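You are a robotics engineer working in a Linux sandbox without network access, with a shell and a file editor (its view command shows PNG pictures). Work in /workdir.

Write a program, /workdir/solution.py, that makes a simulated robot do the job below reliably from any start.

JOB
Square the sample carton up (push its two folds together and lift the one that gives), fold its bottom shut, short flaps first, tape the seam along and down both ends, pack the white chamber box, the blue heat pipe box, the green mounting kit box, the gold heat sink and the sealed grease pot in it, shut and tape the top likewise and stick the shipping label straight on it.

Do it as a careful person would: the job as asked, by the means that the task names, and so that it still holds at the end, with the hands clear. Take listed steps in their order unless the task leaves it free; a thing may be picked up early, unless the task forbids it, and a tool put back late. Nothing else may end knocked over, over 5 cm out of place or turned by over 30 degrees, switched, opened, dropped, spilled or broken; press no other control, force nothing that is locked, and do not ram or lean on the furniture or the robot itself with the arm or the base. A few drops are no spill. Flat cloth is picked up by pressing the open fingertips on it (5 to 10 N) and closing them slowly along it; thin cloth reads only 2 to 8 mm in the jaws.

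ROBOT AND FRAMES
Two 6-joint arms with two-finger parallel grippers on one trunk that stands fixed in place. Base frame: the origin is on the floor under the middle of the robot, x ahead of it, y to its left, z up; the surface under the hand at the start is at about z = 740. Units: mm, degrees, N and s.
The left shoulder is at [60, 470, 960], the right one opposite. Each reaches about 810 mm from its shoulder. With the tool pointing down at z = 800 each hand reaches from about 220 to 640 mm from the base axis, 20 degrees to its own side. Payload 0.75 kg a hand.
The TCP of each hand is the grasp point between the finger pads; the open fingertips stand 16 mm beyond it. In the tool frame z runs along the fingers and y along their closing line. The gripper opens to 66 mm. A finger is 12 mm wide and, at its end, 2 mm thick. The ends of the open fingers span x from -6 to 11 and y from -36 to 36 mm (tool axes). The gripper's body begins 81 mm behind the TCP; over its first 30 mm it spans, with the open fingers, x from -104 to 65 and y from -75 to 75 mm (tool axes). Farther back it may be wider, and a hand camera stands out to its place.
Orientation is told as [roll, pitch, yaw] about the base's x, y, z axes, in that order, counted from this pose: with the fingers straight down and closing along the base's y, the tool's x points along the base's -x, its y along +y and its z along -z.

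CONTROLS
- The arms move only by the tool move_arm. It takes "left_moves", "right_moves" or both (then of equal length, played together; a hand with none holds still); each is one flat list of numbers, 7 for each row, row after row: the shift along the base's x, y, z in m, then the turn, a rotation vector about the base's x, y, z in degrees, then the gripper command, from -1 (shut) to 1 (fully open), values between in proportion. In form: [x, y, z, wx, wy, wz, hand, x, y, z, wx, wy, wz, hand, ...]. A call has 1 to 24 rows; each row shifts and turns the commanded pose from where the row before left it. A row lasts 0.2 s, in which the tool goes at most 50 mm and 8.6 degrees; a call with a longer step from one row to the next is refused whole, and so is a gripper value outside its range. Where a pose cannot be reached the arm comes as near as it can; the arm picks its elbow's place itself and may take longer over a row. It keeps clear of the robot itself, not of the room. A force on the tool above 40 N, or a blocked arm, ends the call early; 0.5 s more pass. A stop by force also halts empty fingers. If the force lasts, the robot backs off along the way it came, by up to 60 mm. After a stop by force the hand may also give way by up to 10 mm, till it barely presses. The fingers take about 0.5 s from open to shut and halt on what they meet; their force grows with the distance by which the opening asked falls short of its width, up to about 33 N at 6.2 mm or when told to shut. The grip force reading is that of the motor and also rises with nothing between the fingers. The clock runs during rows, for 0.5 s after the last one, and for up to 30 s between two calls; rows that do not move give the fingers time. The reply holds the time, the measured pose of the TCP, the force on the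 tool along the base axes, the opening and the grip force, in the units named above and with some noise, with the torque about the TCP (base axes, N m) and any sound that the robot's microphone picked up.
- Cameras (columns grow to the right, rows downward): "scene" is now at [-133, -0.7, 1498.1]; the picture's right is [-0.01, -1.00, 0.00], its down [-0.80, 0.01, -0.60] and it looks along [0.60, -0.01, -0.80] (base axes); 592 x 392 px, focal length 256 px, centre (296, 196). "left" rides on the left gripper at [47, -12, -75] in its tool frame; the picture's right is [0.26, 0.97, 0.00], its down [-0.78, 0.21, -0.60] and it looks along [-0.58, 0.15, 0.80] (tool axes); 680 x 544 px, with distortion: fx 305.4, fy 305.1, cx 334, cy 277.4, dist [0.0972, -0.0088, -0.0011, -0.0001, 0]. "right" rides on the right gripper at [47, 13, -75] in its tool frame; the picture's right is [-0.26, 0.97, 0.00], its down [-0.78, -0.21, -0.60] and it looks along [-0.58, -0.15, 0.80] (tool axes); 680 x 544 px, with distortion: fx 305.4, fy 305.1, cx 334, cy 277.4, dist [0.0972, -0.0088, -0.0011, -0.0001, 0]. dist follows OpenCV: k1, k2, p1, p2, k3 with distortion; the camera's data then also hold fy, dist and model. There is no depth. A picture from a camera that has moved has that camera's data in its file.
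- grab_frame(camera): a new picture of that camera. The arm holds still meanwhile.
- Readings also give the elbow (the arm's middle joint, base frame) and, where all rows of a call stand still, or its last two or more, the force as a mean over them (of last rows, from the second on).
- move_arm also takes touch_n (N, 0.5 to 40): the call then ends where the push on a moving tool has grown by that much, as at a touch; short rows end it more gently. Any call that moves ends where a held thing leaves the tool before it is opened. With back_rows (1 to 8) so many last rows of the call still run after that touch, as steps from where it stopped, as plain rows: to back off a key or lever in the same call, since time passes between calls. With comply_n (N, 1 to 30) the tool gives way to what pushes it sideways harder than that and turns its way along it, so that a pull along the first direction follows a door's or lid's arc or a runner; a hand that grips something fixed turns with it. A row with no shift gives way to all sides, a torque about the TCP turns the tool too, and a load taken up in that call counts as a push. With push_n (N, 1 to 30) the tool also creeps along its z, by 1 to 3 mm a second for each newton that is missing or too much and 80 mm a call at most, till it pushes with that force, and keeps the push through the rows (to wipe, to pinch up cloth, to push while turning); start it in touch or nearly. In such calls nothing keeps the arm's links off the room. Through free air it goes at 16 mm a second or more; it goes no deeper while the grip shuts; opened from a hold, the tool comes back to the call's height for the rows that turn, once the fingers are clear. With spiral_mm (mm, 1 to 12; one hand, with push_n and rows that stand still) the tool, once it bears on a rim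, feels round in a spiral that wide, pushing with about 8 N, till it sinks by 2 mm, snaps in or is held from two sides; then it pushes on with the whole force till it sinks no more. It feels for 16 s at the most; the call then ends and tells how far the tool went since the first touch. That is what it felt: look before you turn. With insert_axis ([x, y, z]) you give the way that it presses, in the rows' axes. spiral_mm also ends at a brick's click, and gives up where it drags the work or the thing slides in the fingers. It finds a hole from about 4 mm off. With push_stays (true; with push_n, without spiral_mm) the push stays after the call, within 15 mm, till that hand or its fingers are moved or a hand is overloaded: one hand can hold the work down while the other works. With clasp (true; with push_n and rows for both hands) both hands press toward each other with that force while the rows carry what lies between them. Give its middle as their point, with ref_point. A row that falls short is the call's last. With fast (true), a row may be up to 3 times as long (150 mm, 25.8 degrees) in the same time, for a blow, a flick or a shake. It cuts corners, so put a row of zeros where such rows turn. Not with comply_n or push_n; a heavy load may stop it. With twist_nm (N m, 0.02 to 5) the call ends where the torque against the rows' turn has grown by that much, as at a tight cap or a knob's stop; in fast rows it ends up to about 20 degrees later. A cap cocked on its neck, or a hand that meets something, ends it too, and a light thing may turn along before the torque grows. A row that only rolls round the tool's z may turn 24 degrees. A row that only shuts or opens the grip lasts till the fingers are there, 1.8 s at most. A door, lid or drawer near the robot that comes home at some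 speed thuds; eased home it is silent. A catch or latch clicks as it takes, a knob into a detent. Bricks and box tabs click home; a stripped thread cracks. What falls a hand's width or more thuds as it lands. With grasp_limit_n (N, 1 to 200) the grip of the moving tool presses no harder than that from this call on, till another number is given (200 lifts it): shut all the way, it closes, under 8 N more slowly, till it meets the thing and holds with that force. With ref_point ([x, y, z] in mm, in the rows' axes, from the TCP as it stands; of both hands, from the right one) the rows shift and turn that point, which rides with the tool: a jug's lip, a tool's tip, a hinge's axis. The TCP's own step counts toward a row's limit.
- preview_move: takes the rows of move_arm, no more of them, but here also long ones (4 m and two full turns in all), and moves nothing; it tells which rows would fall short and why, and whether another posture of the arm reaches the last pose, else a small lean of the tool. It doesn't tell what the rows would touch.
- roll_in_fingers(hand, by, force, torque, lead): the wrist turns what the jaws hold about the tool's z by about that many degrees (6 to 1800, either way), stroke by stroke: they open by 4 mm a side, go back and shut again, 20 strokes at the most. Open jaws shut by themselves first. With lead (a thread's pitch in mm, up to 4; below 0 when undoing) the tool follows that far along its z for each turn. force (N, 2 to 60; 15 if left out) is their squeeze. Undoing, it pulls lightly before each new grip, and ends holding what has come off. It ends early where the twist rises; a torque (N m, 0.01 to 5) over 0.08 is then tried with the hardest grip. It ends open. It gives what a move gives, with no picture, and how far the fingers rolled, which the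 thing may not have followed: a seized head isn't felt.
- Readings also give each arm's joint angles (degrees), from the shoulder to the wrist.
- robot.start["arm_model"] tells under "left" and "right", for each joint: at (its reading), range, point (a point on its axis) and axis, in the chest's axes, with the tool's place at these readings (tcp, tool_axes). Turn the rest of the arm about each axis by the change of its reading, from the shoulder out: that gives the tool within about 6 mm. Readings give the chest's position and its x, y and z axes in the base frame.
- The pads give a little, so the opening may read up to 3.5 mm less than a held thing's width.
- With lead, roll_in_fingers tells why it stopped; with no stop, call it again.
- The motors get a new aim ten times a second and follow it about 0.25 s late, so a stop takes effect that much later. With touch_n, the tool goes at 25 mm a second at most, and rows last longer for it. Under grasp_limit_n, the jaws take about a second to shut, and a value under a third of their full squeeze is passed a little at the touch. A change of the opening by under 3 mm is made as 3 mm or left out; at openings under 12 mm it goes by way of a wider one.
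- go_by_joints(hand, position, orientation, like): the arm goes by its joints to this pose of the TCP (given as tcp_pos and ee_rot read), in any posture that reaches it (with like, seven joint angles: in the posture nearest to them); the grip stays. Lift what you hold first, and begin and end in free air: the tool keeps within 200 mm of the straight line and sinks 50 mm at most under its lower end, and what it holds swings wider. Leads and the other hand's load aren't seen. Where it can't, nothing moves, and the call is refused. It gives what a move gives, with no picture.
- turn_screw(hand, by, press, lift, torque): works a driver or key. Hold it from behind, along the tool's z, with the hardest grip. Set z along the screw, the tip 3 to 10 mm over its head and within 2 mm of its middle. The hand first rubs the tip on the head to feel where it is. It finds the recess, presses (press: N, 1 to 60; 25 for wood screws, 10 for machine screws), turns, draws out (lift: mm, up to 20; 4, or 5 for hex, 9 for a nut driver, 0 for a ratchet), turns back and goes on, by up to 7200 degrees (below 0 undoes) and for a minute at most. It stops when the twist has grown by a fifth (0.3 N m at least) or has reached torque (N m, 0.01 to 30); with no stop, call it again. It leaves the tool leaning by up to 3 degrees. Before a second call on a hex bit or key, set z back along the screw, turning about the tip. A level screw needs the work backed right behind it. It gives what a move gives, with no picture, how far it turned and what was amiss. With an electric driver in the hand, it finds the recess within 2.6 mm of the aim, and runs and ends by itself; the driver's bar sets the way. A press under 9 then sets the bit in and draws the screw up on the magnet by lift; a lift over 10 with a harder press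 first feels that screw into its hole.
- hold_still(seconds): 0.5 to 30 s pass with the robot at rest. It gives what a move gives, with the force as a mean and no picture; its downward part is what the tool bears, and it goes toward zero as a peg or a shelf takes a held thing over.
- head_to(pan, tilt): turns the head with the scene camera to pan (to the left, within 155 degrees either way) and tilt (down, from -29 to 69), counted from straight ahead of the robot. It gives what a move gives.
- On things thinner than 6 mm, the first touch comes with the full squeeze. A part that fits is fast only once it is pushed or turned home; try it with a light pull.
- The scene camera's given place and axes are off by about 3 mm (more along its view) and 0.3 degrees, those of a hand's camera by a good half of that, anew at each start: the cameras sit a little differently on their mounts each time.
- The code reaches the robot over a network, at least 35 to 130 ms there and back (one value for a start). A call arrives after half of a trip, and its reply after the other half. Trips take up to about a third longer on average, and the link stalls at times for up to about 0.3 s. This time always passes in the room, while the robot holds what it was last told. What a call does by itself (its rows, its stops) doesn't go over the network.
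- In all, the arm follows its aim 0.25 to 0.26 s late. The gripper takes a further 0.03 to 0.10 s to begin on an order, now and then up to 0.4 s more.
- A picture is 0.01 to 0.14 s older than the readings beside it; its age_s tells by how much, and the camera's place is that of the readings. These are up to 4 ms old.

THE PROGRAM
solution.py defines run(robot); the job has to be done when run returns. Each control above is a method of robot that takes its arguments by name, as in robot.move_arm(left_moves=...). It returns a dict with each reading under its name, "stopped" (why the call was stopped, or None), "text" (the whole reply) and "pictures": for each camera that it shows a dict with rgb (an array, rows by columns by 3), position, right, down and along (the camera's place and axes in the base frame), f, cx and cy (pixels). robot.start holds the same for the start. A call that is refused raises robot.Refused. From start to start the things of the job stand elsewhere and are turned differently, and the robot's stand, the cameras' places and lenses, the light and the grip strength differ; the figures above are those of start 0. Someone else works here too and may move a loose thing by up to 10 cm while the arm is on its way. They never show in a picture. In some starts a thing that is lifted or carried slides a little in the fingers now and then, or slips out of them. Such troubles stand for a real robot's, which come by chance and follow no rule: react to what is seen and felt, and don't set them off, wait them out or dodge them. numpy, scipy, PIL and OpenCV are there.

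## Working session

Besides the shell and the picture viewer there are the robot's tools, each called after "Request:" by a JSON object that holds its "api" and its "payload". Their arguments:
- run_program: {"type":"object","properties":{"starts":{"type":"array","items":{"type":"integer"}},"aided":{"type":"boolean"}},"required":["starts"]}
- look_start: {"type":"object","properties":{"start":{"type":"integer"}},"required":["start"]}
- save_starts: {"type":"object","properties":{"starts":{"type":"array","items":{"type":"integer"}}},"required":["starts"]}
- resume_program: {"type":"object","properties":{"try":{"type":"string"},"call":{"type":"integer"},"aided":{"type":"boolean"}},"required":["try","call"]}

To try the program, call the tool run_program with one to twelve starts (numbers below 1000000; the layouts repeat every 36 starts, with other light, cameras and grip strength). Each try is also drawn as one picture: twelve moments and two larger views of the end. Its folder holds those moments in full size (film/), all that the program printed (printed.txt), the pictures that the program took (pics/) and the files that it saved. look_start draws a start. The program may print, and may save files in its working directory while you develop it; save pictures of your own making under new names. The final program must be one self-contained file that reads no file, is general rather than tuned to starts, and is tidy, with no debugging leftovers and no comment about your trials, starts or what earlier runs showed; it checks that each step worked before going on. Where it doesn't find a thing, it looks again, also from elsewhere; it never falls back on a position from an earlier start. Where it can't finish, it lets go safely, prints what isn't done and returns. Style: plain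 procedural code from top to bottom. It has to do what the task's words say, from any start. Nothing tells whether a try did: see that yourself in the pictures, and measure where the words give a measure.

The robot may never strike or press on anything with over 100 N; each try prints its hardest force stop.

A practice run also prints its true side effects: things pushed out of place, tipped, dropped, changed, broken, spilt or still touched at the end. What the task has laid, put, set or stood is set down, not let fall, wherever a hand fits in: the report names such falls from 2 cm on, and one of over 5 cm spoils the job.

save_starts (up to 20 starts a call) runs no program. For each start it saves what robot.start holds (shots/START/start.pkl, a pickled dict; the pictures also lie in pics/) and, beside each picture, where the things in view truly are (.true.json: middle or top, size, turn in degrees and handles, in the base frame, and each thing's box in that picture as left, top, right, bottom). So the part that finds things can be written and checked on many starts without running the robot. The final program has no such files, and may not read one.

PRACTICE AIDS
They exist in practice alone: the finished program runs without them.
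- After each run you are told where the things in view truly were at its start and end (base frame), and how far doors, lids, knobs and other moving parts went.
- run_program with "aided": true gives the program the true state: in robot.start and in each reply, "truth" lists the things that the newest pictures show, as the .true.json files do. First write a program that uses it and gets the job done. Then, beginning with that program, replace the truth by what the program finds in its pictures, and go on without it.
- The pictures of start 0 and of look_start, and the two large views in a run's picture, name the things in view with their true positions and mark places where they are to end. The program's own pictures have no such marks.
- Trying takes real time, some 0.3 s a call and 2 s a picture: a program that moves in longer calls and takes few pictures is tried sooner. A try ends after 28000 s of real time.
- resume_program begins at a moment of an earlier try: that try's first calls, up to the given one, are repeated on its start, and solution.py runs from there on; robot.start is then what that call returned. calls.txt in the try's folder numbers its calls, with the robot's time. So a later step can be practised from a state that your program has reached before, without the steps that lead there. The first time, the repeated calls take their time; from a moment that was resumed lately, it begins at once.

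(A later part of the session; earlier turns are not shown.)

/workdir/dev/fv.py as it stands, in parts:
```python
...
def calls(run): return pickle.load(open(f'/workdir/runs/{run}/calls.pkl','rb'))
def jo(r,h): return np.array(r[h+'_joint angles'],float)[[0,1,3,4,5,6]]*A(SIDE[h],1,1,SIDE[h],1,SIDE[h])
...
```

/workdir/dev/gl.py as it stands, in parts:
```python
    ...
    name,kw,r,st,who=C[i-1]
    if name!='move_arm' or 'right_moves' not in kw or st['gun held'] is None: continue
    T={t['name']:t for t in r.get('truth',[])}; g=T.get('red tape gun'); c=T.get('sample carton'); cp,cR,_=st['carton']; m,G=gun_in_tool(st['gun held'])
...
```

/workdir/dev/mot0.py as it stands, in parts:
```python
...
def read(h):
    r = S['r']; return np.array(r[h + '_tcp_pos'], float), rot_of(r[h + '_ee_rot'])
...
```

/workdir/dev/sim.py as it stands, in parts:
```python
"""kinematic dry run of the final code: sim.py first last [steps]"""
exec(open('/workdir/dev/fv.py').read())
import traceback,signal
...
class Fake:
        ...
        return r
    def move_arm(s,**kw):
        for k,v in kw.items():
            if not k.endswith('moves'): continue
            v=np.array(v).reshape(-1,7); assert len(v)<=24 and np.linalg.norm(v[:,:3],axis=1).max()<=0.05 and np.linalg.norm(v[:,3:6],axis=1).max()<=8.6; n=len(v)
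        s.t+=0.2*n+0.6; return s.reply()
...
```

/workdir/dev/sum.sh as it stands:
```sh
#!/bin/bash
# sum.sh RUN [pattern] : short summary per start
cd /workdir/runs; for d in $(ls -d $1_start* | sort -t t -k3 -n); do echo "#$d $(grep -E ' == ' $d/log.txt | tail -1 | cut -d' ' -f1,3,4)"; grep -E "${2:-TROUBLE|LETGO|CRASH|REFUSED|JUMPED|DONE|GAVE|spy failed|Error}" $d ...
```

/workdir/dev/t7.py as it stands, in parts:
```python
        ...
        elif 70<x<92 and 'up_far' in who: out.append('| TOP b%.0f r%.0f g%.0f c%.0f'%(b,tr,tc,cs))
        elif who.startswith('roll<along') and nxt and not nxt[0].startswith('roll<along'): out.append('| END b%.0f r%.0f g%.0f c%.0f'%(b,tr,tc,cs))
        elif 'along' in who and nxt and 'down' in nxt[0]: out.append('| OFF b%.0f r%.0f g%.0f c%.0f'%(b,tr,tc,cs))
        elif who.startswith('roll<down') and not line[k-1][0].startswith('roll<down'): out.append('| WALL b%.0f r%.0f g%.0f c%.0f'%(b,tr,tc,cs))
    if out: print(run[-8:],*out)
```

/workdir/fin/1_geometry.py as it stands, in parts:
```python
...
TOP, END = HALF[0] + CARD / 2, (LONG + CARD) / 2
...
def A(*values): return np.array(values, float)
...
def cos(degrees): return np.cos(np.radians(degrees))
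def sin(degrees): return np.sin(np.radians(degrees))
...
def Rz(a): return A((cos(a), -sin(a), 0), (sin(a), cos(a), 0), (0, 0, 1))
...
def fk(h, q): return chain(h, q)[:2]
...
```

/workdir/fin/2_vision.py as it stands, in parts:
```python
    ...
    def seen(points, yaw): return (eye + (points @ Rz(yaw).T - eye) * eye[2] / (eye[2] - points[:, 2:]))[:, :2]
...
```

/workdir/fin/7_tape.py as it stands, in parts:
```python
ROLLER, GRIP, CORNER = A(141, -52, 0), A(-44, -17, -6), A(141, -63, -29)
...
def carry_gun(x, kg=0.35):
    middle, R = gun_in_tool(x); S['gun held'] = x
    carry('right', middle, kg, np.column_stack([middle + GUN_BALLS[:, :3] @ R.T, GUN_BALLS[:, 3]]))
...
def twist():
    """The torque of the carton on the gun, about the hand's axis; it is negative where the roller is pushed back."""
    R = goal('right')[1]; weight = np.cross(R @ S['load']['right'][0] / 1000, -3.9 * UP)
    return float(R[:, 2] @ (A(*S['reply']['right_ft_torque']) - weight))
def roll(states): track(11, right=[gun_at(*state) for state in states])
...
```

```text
start 9: the program ran to its end; ended at 708 s after 355 calls; force stops 0; side effects: none; picture: runs/033_start9/film.png
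truly, at the start (base frame, mm): sample carton middle [348.0, -132.0, 742.0], turned -77.0 degrees; white chamber box middle [367.0, 106.0, 754.0], turned -92.0 degrees; sample carton inside top [305.0, -141.0, 828.0], turned -77.0 degrees; blue heat pipe box middle [640.0, -83.0, 753.0], turned 96.0 degrees; green mounting kit box middle [612.0, 112.0, 755.0], turned -160.0 degrees; gold heat sink middle [456.0, 146.0, 755.0], turned 20.0 degrees; sealed grease pot middle [365.0, 286.0, 757.0], turned 178.0 degrees; shipping label middle [670.0, -459.0, 815.0], turned -72.0 degrees; sample carton back wall middle [385.0, -297.0, 752.0], turned to 178.0 degrees (shut 90.0, open 0.0); sample carton left wall middle [340.0, -97.0, 749.0], turned to 2.0 degrees (shut 90.0, open 0.0); sample carton back bottom flap middle [294.0, -318.0, 752.0], turned to 0.0 degrees (shut 90.0, open 0.0); sample carton back top flap middle [477.0, -277.0, 752.0], turned to 0.0 degrees (shut 90.0, open 0.0); sample carton front bottom flap middle [256.0, -152.0, 742.0], turned to 0.0 degrees (shut 90.0, open 0.0); sample carton front top flap middle [440.0, -111.0, 742.0], turned to 0.0 degrees (shut 90.0, open 0.0); sample carton left bottom flap middle [253.0, -117.0, 749.0], turned to 0.0 degrees (shut 90.0, open 0.0); sample carton left top flap middle [428.0, -78.0, 749.0], turned to 0.0 degrees (shut 90.0, open 0.0)
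truly, at the end (base frame, mm): sample carton middle [314.0, -90.0, 876.0], turned -35.0 degrees; white chamber box middle [453.0, 371.0, 754.0], turned 90.0 degrees; sample carton inside top [363.0, -18.0, 921.0], turned -35.0 degrees; blue heat pipe box middle [640.0, -83.0, 753.0], turned 96.0 degrees; green mounting kit box middle [279.0, 319.0, 755.0], turned 60.0 degrees; gold heat sink middle [356.0, 395.0, 755.0], turned -180.0 degrees; sealed grease pot middle [365.0, 286.0, 757.0], turned 178.0 degrees; shipping label middle [670.0, -459.0, 815.0], turned -72.0 degrees; sample carton front bottom flap middle [338.0, -54.0, 927.0], turned to 90.2 degrees (shut 90.0, open 0.0); red tape gun middle [425.0, -527.0, 769.0], turned 10.0 degrees; sample carton right bottom flap middle [428.0, -64.0, 922.0], turned to 91.1 degrees (shut 90.0, open 0.0); sample carton right wall middle [463.0, -88.0, 876.0], turned to 89.7 degrees (shut 90.0, open 0.0); sample carton left bottom flap middle [299.0, 26.0, 923.0], turned to 90.4 degrees (shut 90.0, open 0.0); sample carton left wall middle [264.0, 51.0, 876.0], turned to 89.7 degrees (shut 90.0, open 0.0); sample carton back bottom flap middle [389.0, 17.0, 927.0], turned to 90.3 degrees (shut 90.0, open 0.0); sample carton front top flap middle [314.0, -89.0, 783.0], turned to 1.6 degrees (shut 90.0, open 0.0)
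truly, parts that move: sample carton back wall turns from 90 (shut) to 0 (open) degrees: 178 at the start, 45 to 178 on the way, 90.2 at the end; sample carton left wall turns from 90 (shut) to 0 (open) degrees: 2 at the start, 2 to 135 on the way, 89.7 at the end; sample carton back bottom flap turns from 90 (shut) to 0 (open) degrees: 0 at the start, -1.5 to 90.4 on the way, 90.3 at the end; sample carton back top flap turns from 90 (shut) to 0 (open) degrees: 0 at the start, -1 to 3.3 on the way, -0.4 at the end; sample carton front bottom flap turns from 90 (shut) to 0 (open) degrees: 0 at the start, -1.3 to 90.4 on the way, 90.2 at the end; sample carton front top flap turns from 90 (shut) to 0 (open) degrees: 0 at the start, -2.1 to 2.4 on the way, 1.6 at the end; sample carton left bottom flap turns from 90 (shut) to 0 (open) degrees: 0 at the start, 0 to 144.3 on the way, 90.4 at the end; sample carton left top flap turns from 90 (shut) to 0 (open) degrees: 0 at the start, 0 to 0 on the way, 0 at the end

start 13: the program ran to its end; ended at 495 s after 242 calls; force stops 0; side effects: none; picture: runs/033_start13/film.png
truly, at the start (base frame, mm): white chamber box middle [225.0, 400.0, 754.0], turned 96.0 degrees; sample carton inside top [287.0, 63.0, 828.0], turned -89.0 degrees; blue heat pipe box middle [465.0, 500.0, 753.0], turned -79.0 degrees; green mounting kit box middle [555.0, 153.0, 755.0], turned 170.0 degrees; gold heat sink middle [601.0, 249.0, 755.0], turned -105.0 degrees; sealed grease pot middle [406.0, 262.0, 757.0], turned -85.0 degrees; shipping label middle [602.0, -248.0, 815.0], turned -111.0 degrees; sample carton back wall middle [335.0, -106.0, 752.0], turned to 178.0 degrees (shut 90.0, open 0.0);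 sample carton back top flap middle [429.0, -104.0, 752.0], turned to 0.0 degrees (shut 90.0, open 0.0); sample carton back bottom flap middle [242.0, -108.0, 752.0], turned to 0.0 degrees (shut 90.0, open 0.0); sample carton left wall middle [331.0, 99.0, 749.0], turned to 2.0 degrees (shut 90.0, open 0.0); sample carton front top flap middle [426.0, 66.0, 742.0], turned to 0.0 degrees (shut 90.0, open 0.0); sample carton left top flap middle [421.0, 101.0, 749.0], turned to 0.0 degrees (shut 90.0, open 0.0); sample carton front bottom flap middle [238.0, 62.0, 742.0], turned to 0.0 degrees (shut 90.0, open 0.0); sample carton left bottom flap middle [241.0, 97.0, 749.0], turned to 0.0 degrees (shut 90.0, open 0.0); red tape gun middle [369.0, -331.0, 769.0], turned 10.0 degrees
truly, at the end (base frame, mm): sample carton middle [314.0, -84.0, 876.0], turned -34.0 degrees; white chamber box middle [225.0, 400.0, 754.0], turned 96.0 degrees; sample carton inside top [363.0, -12.0, 921.0], turned -34.0 degrees; blue heat pipe box middle [465.0, 500.0, 753.0], turned -79.0 degrees; green mounting kit box middle [555.0, 153.0, 755.0], turned 170.0 degrees; gold heat sink middle [601.0, 249.0, 755.0], turned -105.0 degrees; sealed grease pot middle [330.0, 468.0, 757.0], turned -159.0 degrees; shipping label middle [602.0, -248.0, 815.0], turned -111.0 degrees; red tape gun middle [377.0, -318.0, 769.0], turned 12.0 degrees; sample carton front bottom flap middle [339.0, -48.0, 927.0], turned to 90.0 degrees (shut 90.0, open 0.0); sample carton right bottom flap middle [429.0, -57.0, 923.0], turned to 89.7 degrees (shut 90.0, open 0.0); sample carton left bottom flap middle [299.0, 32.0, 923.0], turned to 89.7 degrees (shut 90.0, open 0.0); sample carton left wall middle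 [263.0, 57.0, 876.0], turned to 89.6 degrees (shut 90.0, open 0.0); sample carton right wall middle [464.0, -81.0, 876.0], turned to 89.6 degrees (shut 90.0, open 0.0); sample carton back bottom flap middle [389.0, 23.0, 927.0], turned to 90.0 degrees (shut 90.0, open 0.0); sample carton front top flap middle [315.0, -83.0, 783.0], turned to 0.9 degrees (shut 90.0, open 0.0)
truly, parts that move: sample carton back wall turns from 90 (shut) to 0 (open) degrees: 178 at the start, 45 to 178 on the way, 90.4 at the end; sample carton back top flap turns from 90 (shut) to 0 (open) degrees: 0 at the start, -1.2 to 1.2 on the way, 0.6 at the end; sample carton back bottom flap turns from 90 (shut) to 0 (open) degrees: 0 at the start, -1.5 to 90.3 on the way, 90 at the end; sample carton left wall turns from 90 (shut) to 0 (open) degrees: 2 at the start, 2 to 135 on the way, 89.6 at the end; sample carton front top flap turns from 90 (shut) to 0 (open) degrees: 0 at the start, 0 to 2.6 on the way, 0.9 at the end; sample carton left top flap turns from 90 (shut) to 0 (open) degrees: 0 at the start, 0 to 0 on the way, 0 at the end; sample carton front bottom flap turns from 90 (shut) to 0 (open) degrees: 0 at the start, -1.4 to 90.3 on the way, 90 at the end; sample carton left bottom flap turns from 90 (shut) to 0 (open) degrees: 0 at the start, 0 to 144.3 on the way, 89.7 at the end

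start 15: the program ran to its end; ended at 493 s after 246 calls; force stops 0; side effects: none; picture: runs/033_start15/film.png
truly, at the start (base frame, mm): sample carton middle [351.0, -90.0, 742.0], turned -103.0 degrees; white chamber box middle [357.0, 391.0, 754.0], turned -50.0 degrees; sample carton inside top [307.0, -81.0, 828.0], turned -103.0 degrees; blue heat pipe box middle [557.0, 95.0, 753.0], turned -22.0 degrees; green mounting kit box middle [594.0, -91.0, 755.0], turned -165.0 degrees; gold heat sink middle [259.0, 134.0, 755.0], turned -72.0 degrees; sealed grease pot middle [443.0, 251.0, 757.0], turned 143.0 degrees; shipping label middle [588.0, -405.0, 815.0], turned -88.0 degrees; sample carton back top flap middle [405.0, -277.0, 752.0], turned to 0.0 degrees (shut 90.0, open 0.0); sample carton back wall middle [313.0, -256.0, 752.0], turned to 178.0 degrees (shut 90.0, open 0.0); sample carton front top flap middle [442.0, -111.0, 742.0], turned to 0.0 degrees (shut 90.0, open 0.0); sample carton left top flap middle [446.0, -76.0, 749.0], turned to 0.0 degrees (shut 90.0, open 0.0); sample carton left wall middle [359.0, -56.0, 749.0], turned to 2.0 degrees (shut 90.0, open 0.0); sample carton back bottom flap middle [222.0, -236.0, 752.0], turned to 0.0 degrees (shut 90.0, open 0.0); sample carton left bottom flap middle [271.0, -36.0, 749.0], turned to 0.0 degrees (shut 90.0, open 0.0); sample carton front bottom flap middle [259.0, -70.0, 742.0], turned to 0.0 degrees (shut 90.0, open 0.0)
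truly, at the end (base frame, mm): sample carton middle [314.0, -123.0, 876.0], turned -23.0 degrees; white chamber box middle [357.0, 391.0, 754.0], turned -50.0 degrees; sample carton inside top [348.0, -43.0, 921.0], turned -23.0 degrees; blue heat pipe box middle [480.0, 379.0, 753.0], turned 122.0 degrees; green mounting kit box middle [594.0, -91.0, 755.0], turned -165.0 degrees; gold heat sink middle [281.0, 328.0, 755.0], turned 122.0 degrees; sealed grease pot middle [443.0, 251.0, 757.0], turned 143.0 degrees; shipping label middle [588.0, -405.0, 815.0], turned -88.0 degrees; sample carton front bottom flap middle [327.0, -91.0, 953.0], turned to 52.5 degrees (shut 90.0, open 0.0); red tape gun middle [380.0, -468.0, 769.0], turned 13.0 degrees; sample carton right bottom flap middle [422.0, -74.0, 924.0], turned to 88.9 degrees (shut 90.0, open 0.0); sample carton right wall middle [461.0, -92.0, 876.0], turned to 88.8 degrees (shut 90.0, open 0.0); sample carton front top flap middle [314.0, -123.0, 783.0], turned to 0.5 degrees (shut 90.0, open 0.0); sample carton left bottom flap middle [277.0, -13.0, 924.0], turned to 88.4 degrees (shut 90.0, open 0.0); sample carton back bottom flap middle [371.0, 4.0, 953.0], turned to 53.4 degrees (shut 90.0, open 0.0); label feeder middle [614.0, -404.0, 777.0], turned -88.0 degrees
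truly, parts that move: sample carton back top flap turns from 90 (shut) to 0 (open) degrees: 0 at the start, -1.1 to 1.4 on the way, 1.3 at the end; sample carton back wall turns from 90 (shut) to 0 (open) degrees: 178 at the start, 45 to 178 on the way, 91 at the end; sample carton front top flap turns from 90 (shut) to 0 (open) degrees: 0 at the start, 0 to 1.9 on the way, 0.5 at the end; sample carton left top flap turns from 90 (shut) to 0 (open) degrees: 0 at the start, 0 to 0 on the way, -0 at the end; sample carton left wall turns from 90 (shut) to 0 (open) degrees: 2 at the start, 2 to 135 on the way, 88.8 at the end; sample carton back bottom flap turns from 90 (shut) to 0 (open) degrees: 0 at the start, 0 to 90.3 on the way, 53.4 at the end; sample carton left bottom flap turns from 90 (shut) to 0 (open) degrees: 0 at the start, 0 to 149.5 on the way, 88.4 at the end; sample carton front bottom flap turns from 90 (shut) to 0 (open) degrees: 0 at the start, 0 to 90.3 on the way, 52.5 at the end

start 22: the program ran to its end; ended at 570 s after 294 calls; force stops 1, the hardest at 40 N; side effects: none; picture: runs/033_start22/film.png
truly, at the start (base frame, mm): sample carton middle [349.0, 64.0, 742.0], turned -85.0 degrees; white chamber box middle [418.0, 267.0, 754.0], turned -8.0 degrees; sample carton inside top [305.0, 60.0, 828.0], turned -85.0 degrees; blue heat pipe box middle [553.0, 120.0, 753.0], turned -97.0 degrees; green mounting kit box middle [301.0, 274.0, 755.0], turned 172.0 degrees; gold heat sink middle [287.0, 373.0, 755.0], turned -124.0 degrees; sealed grease pot middle [425.0, 479.0, 757.0], turned -29.0 degrees; shipping label middle [611.0, -260.0, 815.0], turned -99.0 degrees; sample carton back bottom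 flap middle [270.0, -113.0, 752.0], turned to 0.0 degrees (shut 90.0, open 0.0); sample carton back wall middle [364.0, -105.0, 752.0], turned to 178.0 degrees (shut 90.0, open 0.0); sample carton front bottom flap middle [256.0, 56.0, 742.0], turned to 0.0 degrees (shut 90.0, open 0.0); sample carton left bottom flap middle [257.0, 92.0, 749.0], turned to 0.0 degrees (shut 90.0, open 0.0); sample carton left wall middle [347.0, 99.0, 749.0], turned to 2.0 degrees (shut 90.0, open 0.0); sample carton back top flap middle [457.0, -97.0, 752.0], turned to 0.0 degrees (shut 90.0, open 0.0); sample carton front top flap middle [443.0, 72.0, 742.0], turned to 0.0 degrees (shut 90.0, open 0.0); sample carton left top flap middle [436.0, 107.0, 749.0], turned to 0.0 degrees (shut 90.0, open 0.0)
truly, at the end (base frame, mm): sample carton middle [310.0, -133.0, 876.0], turned -24.0 degrees; white chamber box middle [431.0, 371.0, 754.0], turned 31.0 degrees; sample carton inside top [345.0, -53.0, 921.0], turned -24.0 degrees; blue heat pipe box middle [553.0, 120.0, 753.0], turned -97.0 degrees; green mounting kit box middle [307.0, 370.0, 755.0], turned -180.0 degrees; gold heat sink middle [332.0, 469.0, 755.0], turned 121.0 degrees; sealed grease pot middle [425.0, 479.0, 757.0], turned -29.0 degrees; shipping label middle [611.0, -260.0, 815.0], turned -99.0 degrees; red tape gun middle [385.0, -373.0, 769.0], turned 10.0 degrees; sample carton front bottom flap middle [327.0, -93.0, 927.0], turned to 90.1 degrees (shut 90.0, open 0.0); sample carton right bottom flap middle [420.0, -85.0, 923.0], turned to 90.0 degrees (shut 90.0, open 0.0); sample carton right wall middle [459.0, -103.0, 876.0], turned to 88.2 degrees (shut 90.0, open 0.0); sample carton front top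 flap middle [311.0, -131.0, 783.0], turned to 1.6 degrees (shut 90.0, open 0.0); sample carton left bottom flap middle [275.0, -23.0, 923.0], turned to 90.0 degrees (shut 90.0, open 0.0); sample carton back bottom flap middle [367.0, -15.0, 927.0], turned to 90.3 degrees (shut 90.0, open 0.0); sample carton right top flap middle [459.0, -103.0, 787.0], turned to -0.0 degrees (shut 90.0, open 0.0)
truly, parts that move: sample carton back bottom flap turns from 90 (shut) to 0 (open) degrees: 0 at the start, -1.5 to 90.3 on the way, 90.3 at the end; sample carton back wall turns from 90 (shut) to 0 (open) degrees: 178 at the start, 45 to 178 on the way, 91.4 at the end; sample carton front bottom flap turns from 90 (shut) to 0 (open) degrees: 0 at the start, -1.5 to 90.3 on the way, 90.1 at the end; sample carton left bottom flap turns from 90 (shut) to 0 (open) degrees: 0 at the start, 0 to 148.2 on the way, 90 at the end; sample carton left wall turns from 90 (shut) to 0 (open) degrees: 2 at the start, 2 to 135 on the way, 88.2 at the end; sample carton back top flap turns from 90 (shut) to 0 (open) degrees: 0 at the start, -1.4 to 1.1 on the way, 0 at the end; sample carton front top flap turns from 90 (shut) to 0 (open) degrees: 0 at the start, 0 to 2.8 on the way, 1.6 at the end; sample carton left top flap turns from 90 (shut) to 0 (open) degrees: 0 at the start, 0 to 0 on the way, 0 at the end

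start 24: the program ran to its end; ended at 674 s after 364 calls; force stops 0; side effects: none; picture: runs/033_start24/film.png
truly, at the start (base frame, mm): sample carton middle [434.0, 84.0, 742.0], turned -93.0 degrees; white chamber box middle [329.0, 529.0, 754.0], turned -30.0 degrees; sample carton inside top [389.0, 86.0, 828.0], turned -93.0 degrees; blue heat pipe box middle [576.0, 311.0, 753.0], turned 91.0 degrees; green mounting kit box middle [266.0, 414.0, 755.0], turned 6.0 degrees; gold heat sink middle [280.0, 299.0, 755.0], turned 66.0 degrees; sealed grease pot middle [420.0, 349.0, 757.0], turned 114.0 degrees; shipping label middle [633.0, -211.0, 815.0], turned -112.0 degrees; sample carton back bottom flap middle [331.0, -81.0, 752.0], turned to 0.0 degrees (shut 90.0, open 0.0); sample carton front bottom flap middle [340.0, 89.0, 742.0], turned to 0.0 degrees (shut 90.0, open 0.0); sample carton left bottom flap middle [346.0, 124.0, 749.0], turned to 0.0 degrees (shut 90.0, open 0.0); sample carton back wall middle [424.0, -86.0, 752.0], turned to 178.0 degrees (shut 90.0, open 0.0); sample carton left wall middle [436.0, 119.0, 749.0], turned to 2.0 degrees (shut 90.0, open 0.0); sample carton back top flap middle [518.0, -91.0, 752.0], turned to 0.0 degrees (shut 90.0, open 0.0); sample carton front top flap middle [527.0, 79.0, 742.0], turned to 0.0 degrees (shut 90.0, open 0.0); sample carton left top flap middle [525.0, 114.0, 749.0], turned to 0.0 degrees (shut 90.0, open 0.0)
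truly, at the end (base frame, mm): sample carton middle [321.0, -137.0, 876.0], turned -23.0 degrees; white chamber box middle [329.0, 529.0, 754.0], turned -30.0 degrees; sample carton inside top [354.0, -57.0, 921.0], turned -23.0 degrees; blue heat pipe box middle [576.0, 311.0, 753.0], turned 91.0 degrees; green mounting kit box middle [266.0, 414.0, 755.0], turned 6.0 degrees; gold heat sink middle [362.0, 422.0, 755.0], turned 5.0 degrees; sealed grease pot middle [420.0, 348.0, 757.0], turned 114.0 degrees; shipping label middle [633.0, -211.0, 815.0], turned -112.0 degrees; red tape gun middle [378.0, -332.0, 769.0], turned 10.0 degrees; sample carton front bottom flap middle [337.0, -97.0, 927.0], turned to 90.1 degrees (shut 90.0, open 0.0); sample carton right bottom flap middle [429.0, -87.0, 923.0], turned to 90.0 degrees (shut 90.0, open 0.0); sample carton right wall middle [469.0, -105.0, 876.0], turned to 88.4 degrees (shut 90.0, open 0.0); sample carton front top flap middle [321.0, -137.0, 783.0], turned to 0.9 degrees (shut 90.0, open 0.0); sample carton left bottom flap middle [283.0, -29.0, 923.0], turned to 90.0 degrees (shut 90.0, open 0.0); sample carton back bottom flap middle [375.0, -19.0, 927.0], turned to 90.3 degrees (shut 90.0, open 0.0); sample carton right top flap middle [469.0, -105.0, 787.0], turned to -0.0 degrees (shut 90.0, open 0.0)
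truly, parts that move: sample carton back bottom flap turns from 90 (shut) to 0 (open) degrees: 0 at the start, 0 to 90.3 on the way, 90.3 at the end; sample carton front bottom flap turns from 90 (shut) to 0 (open) degrees: 0 at the start, 0 to 90.3 on the way, 90.1 at the end; sample carton left bottom flap turns from 90 (shut) to 0 (open) degrees: 0 at the start, 0 to 150 on the way, 90 at the end; sample carton back wall turns from 90 (shut) to 0 (open) degrees: 178 at the start, 45 to 178 on the way, 91.2 at the end; sample carton left wall turns from 90 (shut) to 0 (open) degrees: 2 at the start, 2 to 135 on the way, 88.4 at the end; sample carton back top flap turns from 90 (shut) to 0 (open) degrees: 0 at the start, -1.2 to 0.8 on the way, -0.5 at the end; sample carton front top flap turns from 90 (shut) to 0 (open) degrees: 0 at the start, 0 to 4.7 on the way, 0.9 at the end; sample carton left top flap turns from 90 (shut) to 0 (open) degrees: 0 at the start, 0 to 0 on the way, -0 at the end

start 26: the program ran to its end; ended at 264 s after 142 calls; force stops 0; side effects: none; picture: runs/033_start26/film.png
truly, at the start (base frame, mm): sample carton middle [386.0, 93.0, 742.0], turned -100.0 degrees; white chamber box middle [231.0, 364.0, 754.0], turned 78.0 degrees; sample carton inside top [342.0, 101.0, 828.0], turned -100.0 degrees; blue heat pipe box middle [415.0, 355.0, 753.0], turned -92.0 degrees; green mounting kit box middle [535.0, 306.0, 755.0], turned 30.0 degrees; gold heat sink middle [344.0, 411.0, 755.0], turned 2.0 degrees; sealed grease pot middle [491.0, 393.0, 757.0], turned -170.0 degrees; shipping label middle [570.0, -245.0, 815.0], turned -90.0 degrees; sample carton back bottom flap middle [265.0, -58.0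, 752.0], turned to 0.0 degrees (shut 90.0, open 0.0); sample carton back wall middle [357.0, -74.0, 752.0], turned to 178.0 degrees (shut 90.0, open 0.0); sample carton front bottom flap middle [293.0, 109.0, 742.0], turned to 0.0 degrees (shut 90.0, open 0.0); sample carton left bottom flap middle [303.0, 143.0, 749.0], turned to 0.0 degrees (shut 90.0, open 0.0); sample carton back top flap middle [449.0, -90.0, 752.0], turned to 0.0 degrees (shut 90.0, open 0.0); sample carton left wall middle [392.0, 128.0, 749.0], turned to 2.0 degrees (shut 90.0, open 0.0); sample carton front top flap middle [478.0, 77.0, 742.0], turned to 0.0 degrees (shut 90.0, open 0.0); sample carton left top flap middle [481.0, 112.0, 749.0], turned to 0.0 degrees (shut 90.0, open 0.0)
truly, at the end (base frame, mm): sample carton middle [363.0, 190.0, 742.0], turned -89.0 degrees; white chamber box middle [231.0, 365.0, 754.0], turned 78.0 degrees; sample carton inside top [318.0, 189.0, 828.0], turned -89.0 degrees; blue heat pipe box middle [405.0, 421.0, 753.0], turned 90.0 degrees; green mounting kit box middle [538.0, 308.0, 755.0], turned 27.0 degrees; gold heat sink middle [330.0, 471.0, 755.0], turned -179.0 degrees; sealed grease pot middle [491.0, 393.0, 757.0], turned -170.0 degrees; shipping label middle [570.0, -245.0, 815.0], turned -90.0 degrees; red tape gun middle [369.0, -331.0, 769.0], turned 10.0 degrees; sample carton left wall middle [362.0, 239.0, 791.0], turned to 32.7 degrees (shut 90.0, open 0.0); sample carton left bottom flap middle [272.0, 238.0, 791.0], turned to 1.1 degrees (shut 90.0, open 0.0); sample carton left top flap middle [452.0, 240.0, 791.0], turned to 0.0 degrees (shut 90.0, open 0.0); sample carton front bottom flap middle [269.0, 189.0, 742.0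], turned to 0.5 degrees (shut 90.0, open 0.0); sample carton front top flap middle [457.0, 191.0, 742.0], turned to 0.4 degrees (shut 90.0, open 0.0); sample carton back wall middle [364.0, 47.0, 838.0], turned to 147.3 degrees (shut 90.0, open 0.0); sample carton back bottom flap middle [271.0, 46.0, 838.0], turned to 0.1 degrees (shut 90.0, open 0.0)
truly, parts that move: sample carton back bottom flap turns from 90 (shut) to 0 (open) degrees: 0 at the start, 0 to 0.1 on the way, 0.1 at the end; sample carton back wall turns from 90 (shut) to 0 (open) degrees: 178 at the start, 88.2 to 178 on the way, 147.3 at the end; sample carton front bottom flap turns from 90 (shut) to 0 (open) degrees: 0 at the start, 0 to 0.7 on the way, 0.5 at the end; sample carton left bottom flap turns from 90 (shut) to 0 (open) degrees: 0 at the start, 0 to 1.8 on the way, 1.1 at the end; sample carton back top flap turns from 90 (shut) to 0 (open) degrees: 0 at the start, 0 to 0.1 on the way, 0.1 at the end; sample carton left wall turns from 90 (shut) to 0 (open) degrees: 2 at the start, 2 to 91.8 on the way, 32.7 at the end; sample carton front top flap turns from 90 (shut) to 0 (open) degrees: 0 at the start, 0 to 0.6 on the way, 0.4 at the end; sample carton left top flap turns from 90 (shut) to 0 (open) degrees: 0 at the start, 0 to 0 on the way, 0 at the end
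```

```bash
cd /workdir; bash dev/sum.sh 033
```

```text
#033_start0 166 tape_bottom 332
80 TROUBLE the grip missed the white thing @ move_good<set_aside<clear_table
198 TROUBLE the roller did not get onto the top @ up_far_end<lay_tape<tape_seam<tape_bottom
244 TROUBLE the roller did not get onto the top @ up_far_end<lay_tape<tape_seam<tape_bottom
265 TROUBLE the grip missed the tape gun @ take_gun<tape_seam<tape_bottom
271 GAVE UP
#033_start1 193 tape_bottom 361
255 TROUBLE tape is lacking on the far end @ tape_seam<tape_bottom
266 TROUBLE the grip missed the tape gun @ take_gun<tape_seam<tape_bottom
335 TROUBLE tape is lacking on the far end @ tape_seam<tape_bottom
339 GAVE UP
#033_start2 190 tape_bottom 359
258 TROUBLE tape is lacking on the far end @ tape_seam<tape_bottom
292 TROUBLE the roller did not get onto the top @ up_far_end<lay_tape<tape_seam<tape_bottom
338 TROUBLE the roller did not get onto the top @ up_far_end<lay_tape<tape_seam<tape_bottom
352 GAVE UP
#033_start5 161 tape_bottom 305
226 TROUBLE tape is lacking on the far end @ tape_seam<tape_bottom
289 TROUBLE tape is lacking on the far end @ tape_seam<tape_bottom
356 TROUBLE tape is lacking on the far end @ tape_seam<tape_bottom
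360 GAVE UP
#033_start6 167 tape_bottom 318
126 TROUBLE row 3 (left hand): force 40 N @ play<track<go<clasp<stand_up
197 TROUBLE the roller did not get onto the top @ up_far_end<lay_tape<tape_seam<tape_bottom
270 TROUBLE tape is lacking on the far end @ tape_seam<tape_bottom
342 TROUBLE tape is lacking on the far end @ tape_seam<tape_bottom
346 GAVE UP
#033_start8 190 tape_bottom 359
102 TROUBLE the left hand cannot reach [542.  49. 767.] @ solve<track<move_good<set_aside<clear_table
256 TROUBLE tape is lacking on the far end and the near end @ tape_seam<tape_bottom
290 TROUBLE the roller did not get onto the top @ up_far_end<lay_tape<tape_seam<tape_bottom
312 TROUBLE the grip missed the tape gun @ take_gun<tape_seam<tape_bottom
318 GAVE UP
#033_start9 180 tape_bottom 347
213 TROUBLE the roller did not get onto the top @ up_far_end<lay_tape<tape_seam<tape_bottom
303 TROUBLE tape is lacking on the far end and the near end @ tape_seam<tape_bottom
341 TROUBLE the roller did not get onto the top @ up_far_end<lay_tape<tape_seam<tape_bottom
355 GAVE UP
#033_start13 138 tape_bottom 265
167 TROUBLE the roller did not get onto the top @ up_far_end<lay_tape<tape_seam<tape_bottom
214 TROUBLE the roller did not get onto the top @ up_far_end<lay_tape<tape_seam<tape_bottom
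236 TROUBLE the grip missed the tape gun @ take_gun<tape_seam<tape_bottom
242 GAVE UP
#033_start15 168 tape_bottom 330
78 JUMPED blue heat pipe box [557 95 753] [546 168 753] move_good<set_aside<clear_table
81 TROUBLE the grip missed the blue thing @ move_good<set_aside<clear_table
199 TROUBLE the roller did not get onto the top @ up_far_end<lay_tape<tape_seam<tape_bottom
221 TROUBLE the grip missed the tape gun @ take_gun<tape_seam<tape_bottom
238 TROUBLE the grip missed the tape gun @ take_gun<tape_seam<tape_bottom
246 GAVE UP
#033_start22 167 tape_bottom 309
174 TROUBLE the grip missed the tape gun @ take_gun<tape_seam<tape_bottom
245 TROUBLE tape is lacking on the far end @ tape_seam<tape_bottom
279 TROUBLE the roller did not get onto the top @ up_far_end<lay_tape<tape_seam<tape_bottom
294 GAVE UP
#033_start24 167 tape_bottom 304
58 JUMPED gold heat sink [280 299 755] [236 237 755] move_good<set_aside<clear_table
59 JUMPED gold heat sink [236 237 755] [226 223 755] move_good<set_aside<clear_table
61 TROUBLE the grip missed the gold thing @ move_good<set_aside<clear_table
229 TROUBLE tape is lacking on the far end @ tape_seam<tape_bottom
294 TROUBLE tape is lacking on the far end @ tape_seam<tape_bottom
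360 TROUBLE tape is lacking on the far end @ tape_seam<tape_bottom
364 GAVE UP
#033_start26 87 square_up 153
111 TROUBLE the right hand cannot reach [339. 129. 870.] @ solve<track<square_up
122 TROUBLE the right hand cannot reach [344. 143. 889.] @ solve<track<square_up
135 TROUBLE the right hand cannot reach [343. 152. 897.] @ solve<track<square_up
142 GAVE UP
```

```bash
cd /workdir; python3 dev/gl.py 033_start5 161 226 | sed 's/ y[-0-9]* t[0-9]*//' | cut -c1-125; grep -E "tape \[|laid" runs/033_*/log.txt | sed 's/runs.033_//; s/.log.txt//' | cut -c1-150
```

```text
174 cmd [162 -5 -20] 122 bel [161 -9 -31] 122 true [165 -1 -28] 122 piv -1 c[-2 -3] T -0.04 21.5 
175 cmd [158 -5 -62] 128 bel [159 -7 -69] 128 true [165 0 -68] 127 piv -0 c[-2 -3] T -0.09 21.5 
176 cmd [144 -5 -66] 128 bel [141 -7 -70] 128 true [147 -1 -69] 128 piv -0 c[-2 -3] T -0.15 21.5 
177 cmd [140 -5 -64] 128 bel [138 -7 -68] 128 true [142 -1 -66] 129 piv -1 c[-2 -3] T -0.16 21.5 
178 cmd [136 -5 -62] 128 bel [134 -6 -67] 128 true [138 -1 -64] 129 piv -1 c[-2 -3] T -0.14 21.5 
179 cmd [132 -5 -59] 128 bel [133 -7 -66] 128 true [138 1 -64] 128 piv 0 c[-2 -3] T -0.26 21.5 
180 cmd [128 -5 -57] 128 bel [132 -8 -64] 127 true [138 -2 -63] 127 piv 0 c[-2 -3] T -0.38 21.6 
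181 cmd [124 -5 -55] 128 bel [131 -9 -62] 127 true [138 -2 -63] 126 piv 0 c[-2 -3] T -0.50 21.6 
182 cmd [121 -5 -4] 127 bel [130 -8 -13] 125 true [137 -1 -15] 124 piv 0 c[-2 -3] T -0.61 21.7 
183 cmd [121 -5 4] 126 bel [129 -8 -5] 124 true [139 -2 -8] 122 piv -0 c[-2 -3] T -0.52 21.7 
184 cmd [121 -5 8] 126 bel [129 -8 -2] 124 true [138 0 -4] 123 piv 0 c[-2 -3] T -0.50 21.7 
185 cmd [121 -5 12] 126 bel [125 -8 8] 125 true [135 0 5] 123 piv 0 c[-2 -3] T -0.23 21.7 
186 cmd [85 -5 -6] 92 bel [104 -11 -11] 89 true [137 -4 -13] 80 piv -0 c[-2 -3] T -0.93 23.6  rip
187 cmd [118 -5 0] 104 bel [120 -8 -5] 103 true [138 1 -11] 98 piv 0 c[-2 -3] T -0.09 22.4 
188 cmd [85 -5 -6] 92 bel [84 -4 12] 92 true [87 0 12] 92 piv 1 c[-2 -3] T 0.20 21.7  rip, rip
189 cmd [85 -5 -6] 92 bel [83 -3 13] 92 true [86 0 12] 92 piv 1 c[-2 -3] T 0.21 21.7 
193 cmd [-122 -5 -17] 38 bel [-32 -2 3] 59 true [-17 -3 10] 53 piv -0 c[-3 -5] T -0.80 22.4  rip, rip, rip
194 cmd [-122 -5 -17] 38 bel [-115 -3 -4] 35 true [-106 -5 9] 30 piv -1 c[-3 -5] T -0.84 22.4  rip, rip, rip
195 cmd [-127 -5 -17] 38 bel [-120 -3 -4] 36 true [-109 -5 11] 29 piv -1 c[-3 -5] T -0.77 22.6 
196 cmd [-131 -5 -17] 38 bel [-127 -3 -4] 36 true [-115 -5 9] 30 piv -1 c[-3 -5] T -0.70 22.6 
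197 cmd [-135 -5 -17] 38 bel [-129 -3 -4] 36 true [-118 -7 9] 30 piv -2 c[-3 -5] T -0.73 22.6 
198 cmd [-139 -5 -17] 38 bel [-143 -5 -18] 39 true [-144 -10 -20] 39 piv -3 c[-3 -5] T 0.22 21.7 
199 cmd [-139 3 -14] 15 bel [-140 1 -20] 16 true [-142 -3 -23] 16 piv -3 c[-3 -5] T 0.30 21.7 
200 cmd [-133 3 -10] 15 bel [-134 -1 -17] 16 true [-136 -4 -20] 16 piv -3 c[-3 -5] T 0.26 21.7 
201 cmd [-129 3 -8] 15 bel [-132 -1 -14] 16 true [-134 -4 -17] 16 piv -3 c[-3 -5] T 0.39 21.7 
202 cmd [-125 3 -6] 15 bel [-131 0 -12] 16 true [-133 -4 -15] 16 piv -3 c[-3 -5] T 0.57 21.7 
203 cmd [-121 3 -3] 15 bel [-130 0 -11] 17 true [-134 -7 -14] 17 piv -3 c[-2 -4] T 0.71 21.7  rip
204 cmd [-118 3 -45] 15 bel [-129 0 -51] 17 true [-135 -9 -57] 17 piv -3 c[-1 -4] T 0.58 21.7  rip
205 cmd [-117 3 -46] 21 bel [-127 1 -54] 23 true [-135 -13 -60] 24 piv -5 c[-1 -4] T 0.73 22.0 
206 cmd [-116 3 -48] 27 bel [-126 0 -53] 29 true [-135 -14 -60] 30 piv -5 c[-1 -4] T 0.73 22.0 
207 cmd [-115 3 -49] 33 bel [-126 -1 -54] 35 true [-135 -15 -59] 36 piv -5 c[-1 -4] T 0.78 22.0 
208 cmd [-114 3 -50] 39 bel [-126 -2 -55] 41 true [-135 -14 -61] 43 piv -5 c[-1 -4] T 0.73 22.0 
209 cmd [-113 3 -51] 45 bel [-125 -1 -57] 47 true [-135 -16 -61] 49 piv -6 c[-1 -4] T 0.69 22.0  snap
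210 cmd [-170 3 30] 50 bel [-174 1 26] 51 true [-185 -14 21] 53 piv -6 c[-1 -4] T 0.24 22.0 
start1:242 laid rrrrrrrrrrs 22
start1:255 tape [40 40 40 40 41 40 40 39 39 40 39 42 10 -2 0 29 28 24] [the far end]
start1:322 laid srrrrrrrrrrs 22
start1:335 tape [40 40 40 40 40 40 40 39 39 39 38 41 9 -1 0 28 27 25] [the far end]
start2:244 laid rrrrrrrrrrrrrs 22
start2:258 tape [39 38 40 40 40 40 40 39 40 40 40 47 24 1 0 33 31 29] [the far end]
start22:232 laid rrrrrrrrrrs 22
start22:245 tape [41 41 41 41 41 42 42 42 41 41 41 46 1 0 0 36 35 33] [the far end]
start24:216 laid rrrrrrrrrs 22
start24:229 tape [41 40 40 40 40 40 41 40 41 40 40 39 2 0 0 35 32 29] [the far end]
start24:281 laid srrrrrrrrrrs 22
start24:294 tape [41 40 40 39 40 40 41 40 40 40 41 40 25 25 0 33 31 30] [the far end]
start24:347 laid srrrrrrrrs 22
start24:360 tape [40 40 39 40 40 41 41 41 40 41 41 40 24 24 0 32 31 30] [the far end]
start5:213 laid rrrrrrrrrrrs 22
start5:226 tape [42 42 42 42 42 42 43 43 43 42 43 49 21 0 0 44 42 38] [the far end]
start5:276 laid srrrrrrrrrs 22
start5:289 tape [42 42 42 42 42 42 43 42 43 43 43 49 18 0 0 44 42 38] [the far end]
start5:343 laid srrrrrrrrrs 22
start5:356 tape [43 42 42 42 42 43 42 42 43 42 43 48 17 0 0 43 41 38] [the far end]
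start6:257 laid rrrrrrrrrrrrrs 23
start6:270 tape [36 36 37 38 39 39 39 38 38 40 39 45 1 0 0 30 28 25] [the far end]
start6:329 laid srrrsrrs 22
start6:342 tape [37 37 38 38 38 39 39 39 39 39 39 46 32 0 1 30 28 26] [the far end]
start8:243 laid rrrrrrrrrrs 23
start8:256 tape [39 39 40 40 40 40 41 41 40 41 41 46 1 1 0 36 32 3] [the far end the near end]
start9:289 laid rrrrrrrrrrrrrrrrrs 22
start9:303 tape [36 37 37 37 37 38 38 38 39 39 38 39 0 0 0 19 15 4] [the far end the near end]
```

```bash
cd /workdir; python3 dev/gl.py 033_start13 138 167 | sed 's/ y[-0-9]* t[0-9]*//' | cut -c1-125
```

```text
151 cmd [162 -5 -20] 122 bel [160 -9 -28] 122 true [156 -3 -23] 123 piv 1 c[-2 -2] T -0.14 22.0 
152 cmd [158 -5 -62] 128 bel [159 -10 -68] 128 true [155 -5 -64] 128 piv 1 c[-2 -2] T -0.13 22.0 
153 cmd [144 -5 -66] 128 bel [141 -7 -69] 128 true [138 -3 -66] 129 piv 1 c[-2 -2] T -0.15 22.0 
154 cmd [140 -5 -64] 128 bel [137 -7 -67] 128 true [133 -1 -62] 129 piv 2 c[-2 -2] T -0.18 22.0 
155 cmd [136 -5 -62] 128 bel [136 -7 -67] 128 true [134 -3 -63] 128 piv 1 c[-2 -2] T -0.28 22.0 
156 cmd [132 -5 -59] 128 bel [136 -7 -64] 127 true [133 -3 -62] 127 piv 2 c[-2 -2] T -0.47 22.0 
157 cmd [129 -5 -4] 127 bel [135 -8 -11] 125 true [134 -3 -11] 125 piv 1 c[-2 -2] T -0.33 22.0 
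158 cmd [129 -5 4] 126 bel [134 -7 -1] 125 true [133 -3 0] 124 piv 2 c[-2 -2] T -0.31 22.0 
159 cmd [129 -5 8] 126 bel [129 -6 6] 126 true [128 -1 8] 126 piv 2 c[-2 -2] T -0.10 22.0 
160 cmd [85 -5 -6] 92 bel [100 -4 6] 89 true [125 -2 7] 81 piv 2 c[-3 -2] T -0.70 23.8  rip
161 cmd [126 -5 0] 104 bel [128 -7 -5] 104 true [132 6 -7] 102 piv 4 c[-3 -2] T 0.00 22.3 
162 cmd [85 -5 -6] 92 bel [107 -3 10] 90 true [126 10 7] 83 piv 6 c[-3 -2] T -0.69 23.2 
163 cmd [85 -5 -6] 92 bel [100 -1 10] 89 true [126 11 7] 81 piv 6 c[-3 -2] T -0.71 23.8 
164 cmd [126 -5 0] 104 bel [128 -7 -5] 104 true [133 10 -11] 101 piv 5 c[-3 -2] T -0.00 22.3 
165 cmd [85 -5 -6] 92 bel [105 -7 -10] 91 true [133 13 -19] 82 piv 6 c[-3 -2] T -0.63 23.9  rip
166 cmd [85 -5 -6] 92 bel [99 -7 -11] 90 true [132 12 -18] 79 piv 5 c[-3 -2] T -0.73 24.5 
167 cmd [126 -5 0] 104 bel [129 -6 -6] 104 true [134 17 -17] 101 piv 7 c[-3 -2] T -0.09 22.3 
```

```bash
cd /workdir; cat > dev/t14.py <<'E'
exec(open('/workdir/dev/fv.py').read())
"""per stroke: far wall and near wall force/lateral"""
for pat in sys.argv[1:]:
  for run in sorted(glob.glob(f'/workdir/runs/{pat}'),key=lambda s:int(s.split('t')[-1])):
    C=calls(run.split('/')[-1]); out=[]; free=0
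    for i,(name,kw,r,st,who) in enumerate(C):
        if name!='move_arm' or 'right_moves' not in kw or st['gun held'] is None or not who.startswith('roll'): continue
        T={t['name']:t for t in r.get('truth',[])}; g=T.get('red tape gun'); c=T.get('sample carton'); cp,cR,_=st['carton']
        if not g: continue
        u=cR.T@(A(*g['handles'][0])-g['centre']); rise=np.degrees(np.arctan2(u[2],-u[0]))+10.8; Gt=A((0,1,0),(0,0,-1),(-1,0,0))@Rz(90-rise)
        cc=min((A(*c['centre'])+k*86*cR[:,1] for k in (-1,1)),key=lambda v:np.linalg.norm(v-cp)) if c else cp
        p=cR.T@(A(*g['centre'])-cc)+Gt@ROLLER-A(0,1.5*u[1],TOP); tw=fk('right',jo(r,'right'))[1][:,2]@r['right_ft_torque']; n=len(kw['right_moves'])//7
        rip='R' if 'rip' in r['text'].split('heard')[-1] and 'heard' in r['text'] else '-'
        if p[0]>150 and p[2]<-50: free=tw; seen=set(); out.append(f'\n  {i+1} y{p[1]:.0f}')
        elif n>=5 and p[0]>125 and rise>98 and 'far' not in seen: seen.add('far'); out.append(f'FAR F{(free-tw)/(0.2*sin(rise+10)):.1f}{rip} y{p[1]:.0f}')
        elif 70<p[0]<110 and 'top' not in seen: seen.add('top'); out.append(f'TOP y{p[1]:.0f}')
        elif who.startswith('roll<along') and p[0]<-90 and 'end' not in seen: seen.add('end'); out.append(f'END T{tw:.1f} y{p[1]:.0f}')
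        elif who.startswith('roll<down') and n>=6 and p[2]<-35 and 'near' not in seen: seen.add('near'); out.append(f'NEAR F{(tw-0.3*cos(rise+10))/(0.2*sin(rise+10)):.1f}{rip} y{p[1]:.0f} z{p[2]:.0f}')
    if out: print(run[-11:].strip('/'),*out[1:] if 0 else [o.replace('\n ',' ||') for o in out])
E
python3 dev/t14.py '033_*' '030_start[3458]' '030_start22' | cut -c1-330
```

```text
033_start0  || 180 y0  || 181 y1 FAR F1.9- y1  || 226 y-6 FAR F3.2- y-6
033_start1  || 207 y-3 FAR F3.5- y-1 TOP y2 END T-0.8 y-2 NEAR F4.3R y-3 z-54  || 290 y0 FAR F2.7- y-0 TOP y2 END T-0.7 y-3 NEAR F3.8R y-1 z-57
033_start2  || 204 y-7 FAR F3.8R y-11 TOP y7 END T-0.9 y-3 NEAR F4.3R y-6 z-63  || 275 y-7 FAR F3.7- y-5  || 320 y2 FAR F3.6- y1 TOP y-4
033_start5  || 175 y-0 FAR F3.6- y-1 TOP y0 END T-0.8 y-5 NEAR F3.4R y-9 z-57  || 243 y-0 FAR F3.3- y1 TOP y2 END T-0.8 y1 NEAR F4.0- y-15 z-55  || 307 y5 FAR F3.9- y1 TOP y-1 END T-0.8 y-3 NEAR F3.7R y-18 z-59
033_start6  || 181 y-4 FAR F1.4- y-0  || 225 y7 FAR F4.2- y11 TOP y11 END T-0.7 y14 NEAR F4.5R y-9 z-58  || 288 y13 FAR F3.4- y10 TOP y19 END T-0.7 y18 NEAR F4.3R y5 z-54
033_start8  || 204 y-0  || 205 y1 FAR F3.0- y1 TOP y16 END T-0.6 y12 NEAR F3.2R y-21 z-62  || 274 y7 FAR F2.0- y7
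033_start9  || 194 y0  || 195 y3 FAR F2.3- y1  || 242 y-6  || 243 y-3 FAR F3.6- y-3 TOP y3 END T-0.8 y-10 NEAR F4.2R y-17 z-62  || 321 y-1  || 322 y2 FAR F2.8- y0
033_start13  || 152 y-5 FAR F1.4- y-3  || 195 y-19 FAR F1.8- y-16
033_start15  || 182 y15 FAR F3.7- y14
033_start22  || 198 y-1 FAR F3.1- y-2 TOP y2 END T-0.8 y-4 NEAR F4.7R y-2 z-59  || 263 y2 FAR F2.7- y3
033_start24  || 181 y4 FAR F3.1- y6 TOP y8 END T-0.8 y2 NEAR F4.4R y-4 z-50  || 246 y13  || 247 y16 FAR F3.8R y14 TOP y12 END T-0.6 y8 NEAR F4.2R y1 z-52  || 312 y13  || 313 y14  || 314 y13 FAR F2.6- y15 TOP y15 END T-0.8 y11 NEAR F3.2R y8 z-52
030_start3  || 152 y10 FAR F3.7R y12 TOP y13 END T-0.7 y15 NEAR F4.4R y-15 z-44  || 288 y2 FAR F4.3R y6 TOP y10 END T-0.6 y10 NEAR F4.5R y-17 z-41
030_start4  || 162 y7 FAR F3.5R y7 TOP y11 END T-0.7 y13 NEAR F4.7R y-10 z-48  || 322 y5 FAR F3.9R y9 TOP y14 END T-0.7 y10 NEAR F4.4R y-3 z-45
030_start5  || 159 y8 FAR F4.8R y4 TOP y12 END T-0.8 y6 NEAR F4.5R y-19 z-50  || 297 y2 FAR F4.2R y2 TOP y8 END T-0.7 y-10 NEAR F4.5- y-29 z-47  || 352 y5 FAR F4.5R y12 TOP y16 END T-0.8 y5 NEAR F4.4R y-9 z-49
030_start8  || 179 y2 FAR F4.0R y16 TOP y25 END T-0.6 y28 NEAR F4.1- y12 z-48  || 234 y1 FAR F3.9R y-2 TOP y9 END T-0.6 y1 NEAR F3.7- y-15 z-48
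030_start22  || 173 y6 FAR F4.5R y6 TOP y12 END T-0.8 y8 NEAR F5.0R y2 z-46  || 313 y-3 FAR F4.1R y3 TOP y10 END T-0.8 y6 NEAR F4.5R y-1 z-49  || 367 y4 FAR F4.3R y16 TOP y17 END T-0.7 y13 NEAR F4.5R y-7 z-46
```

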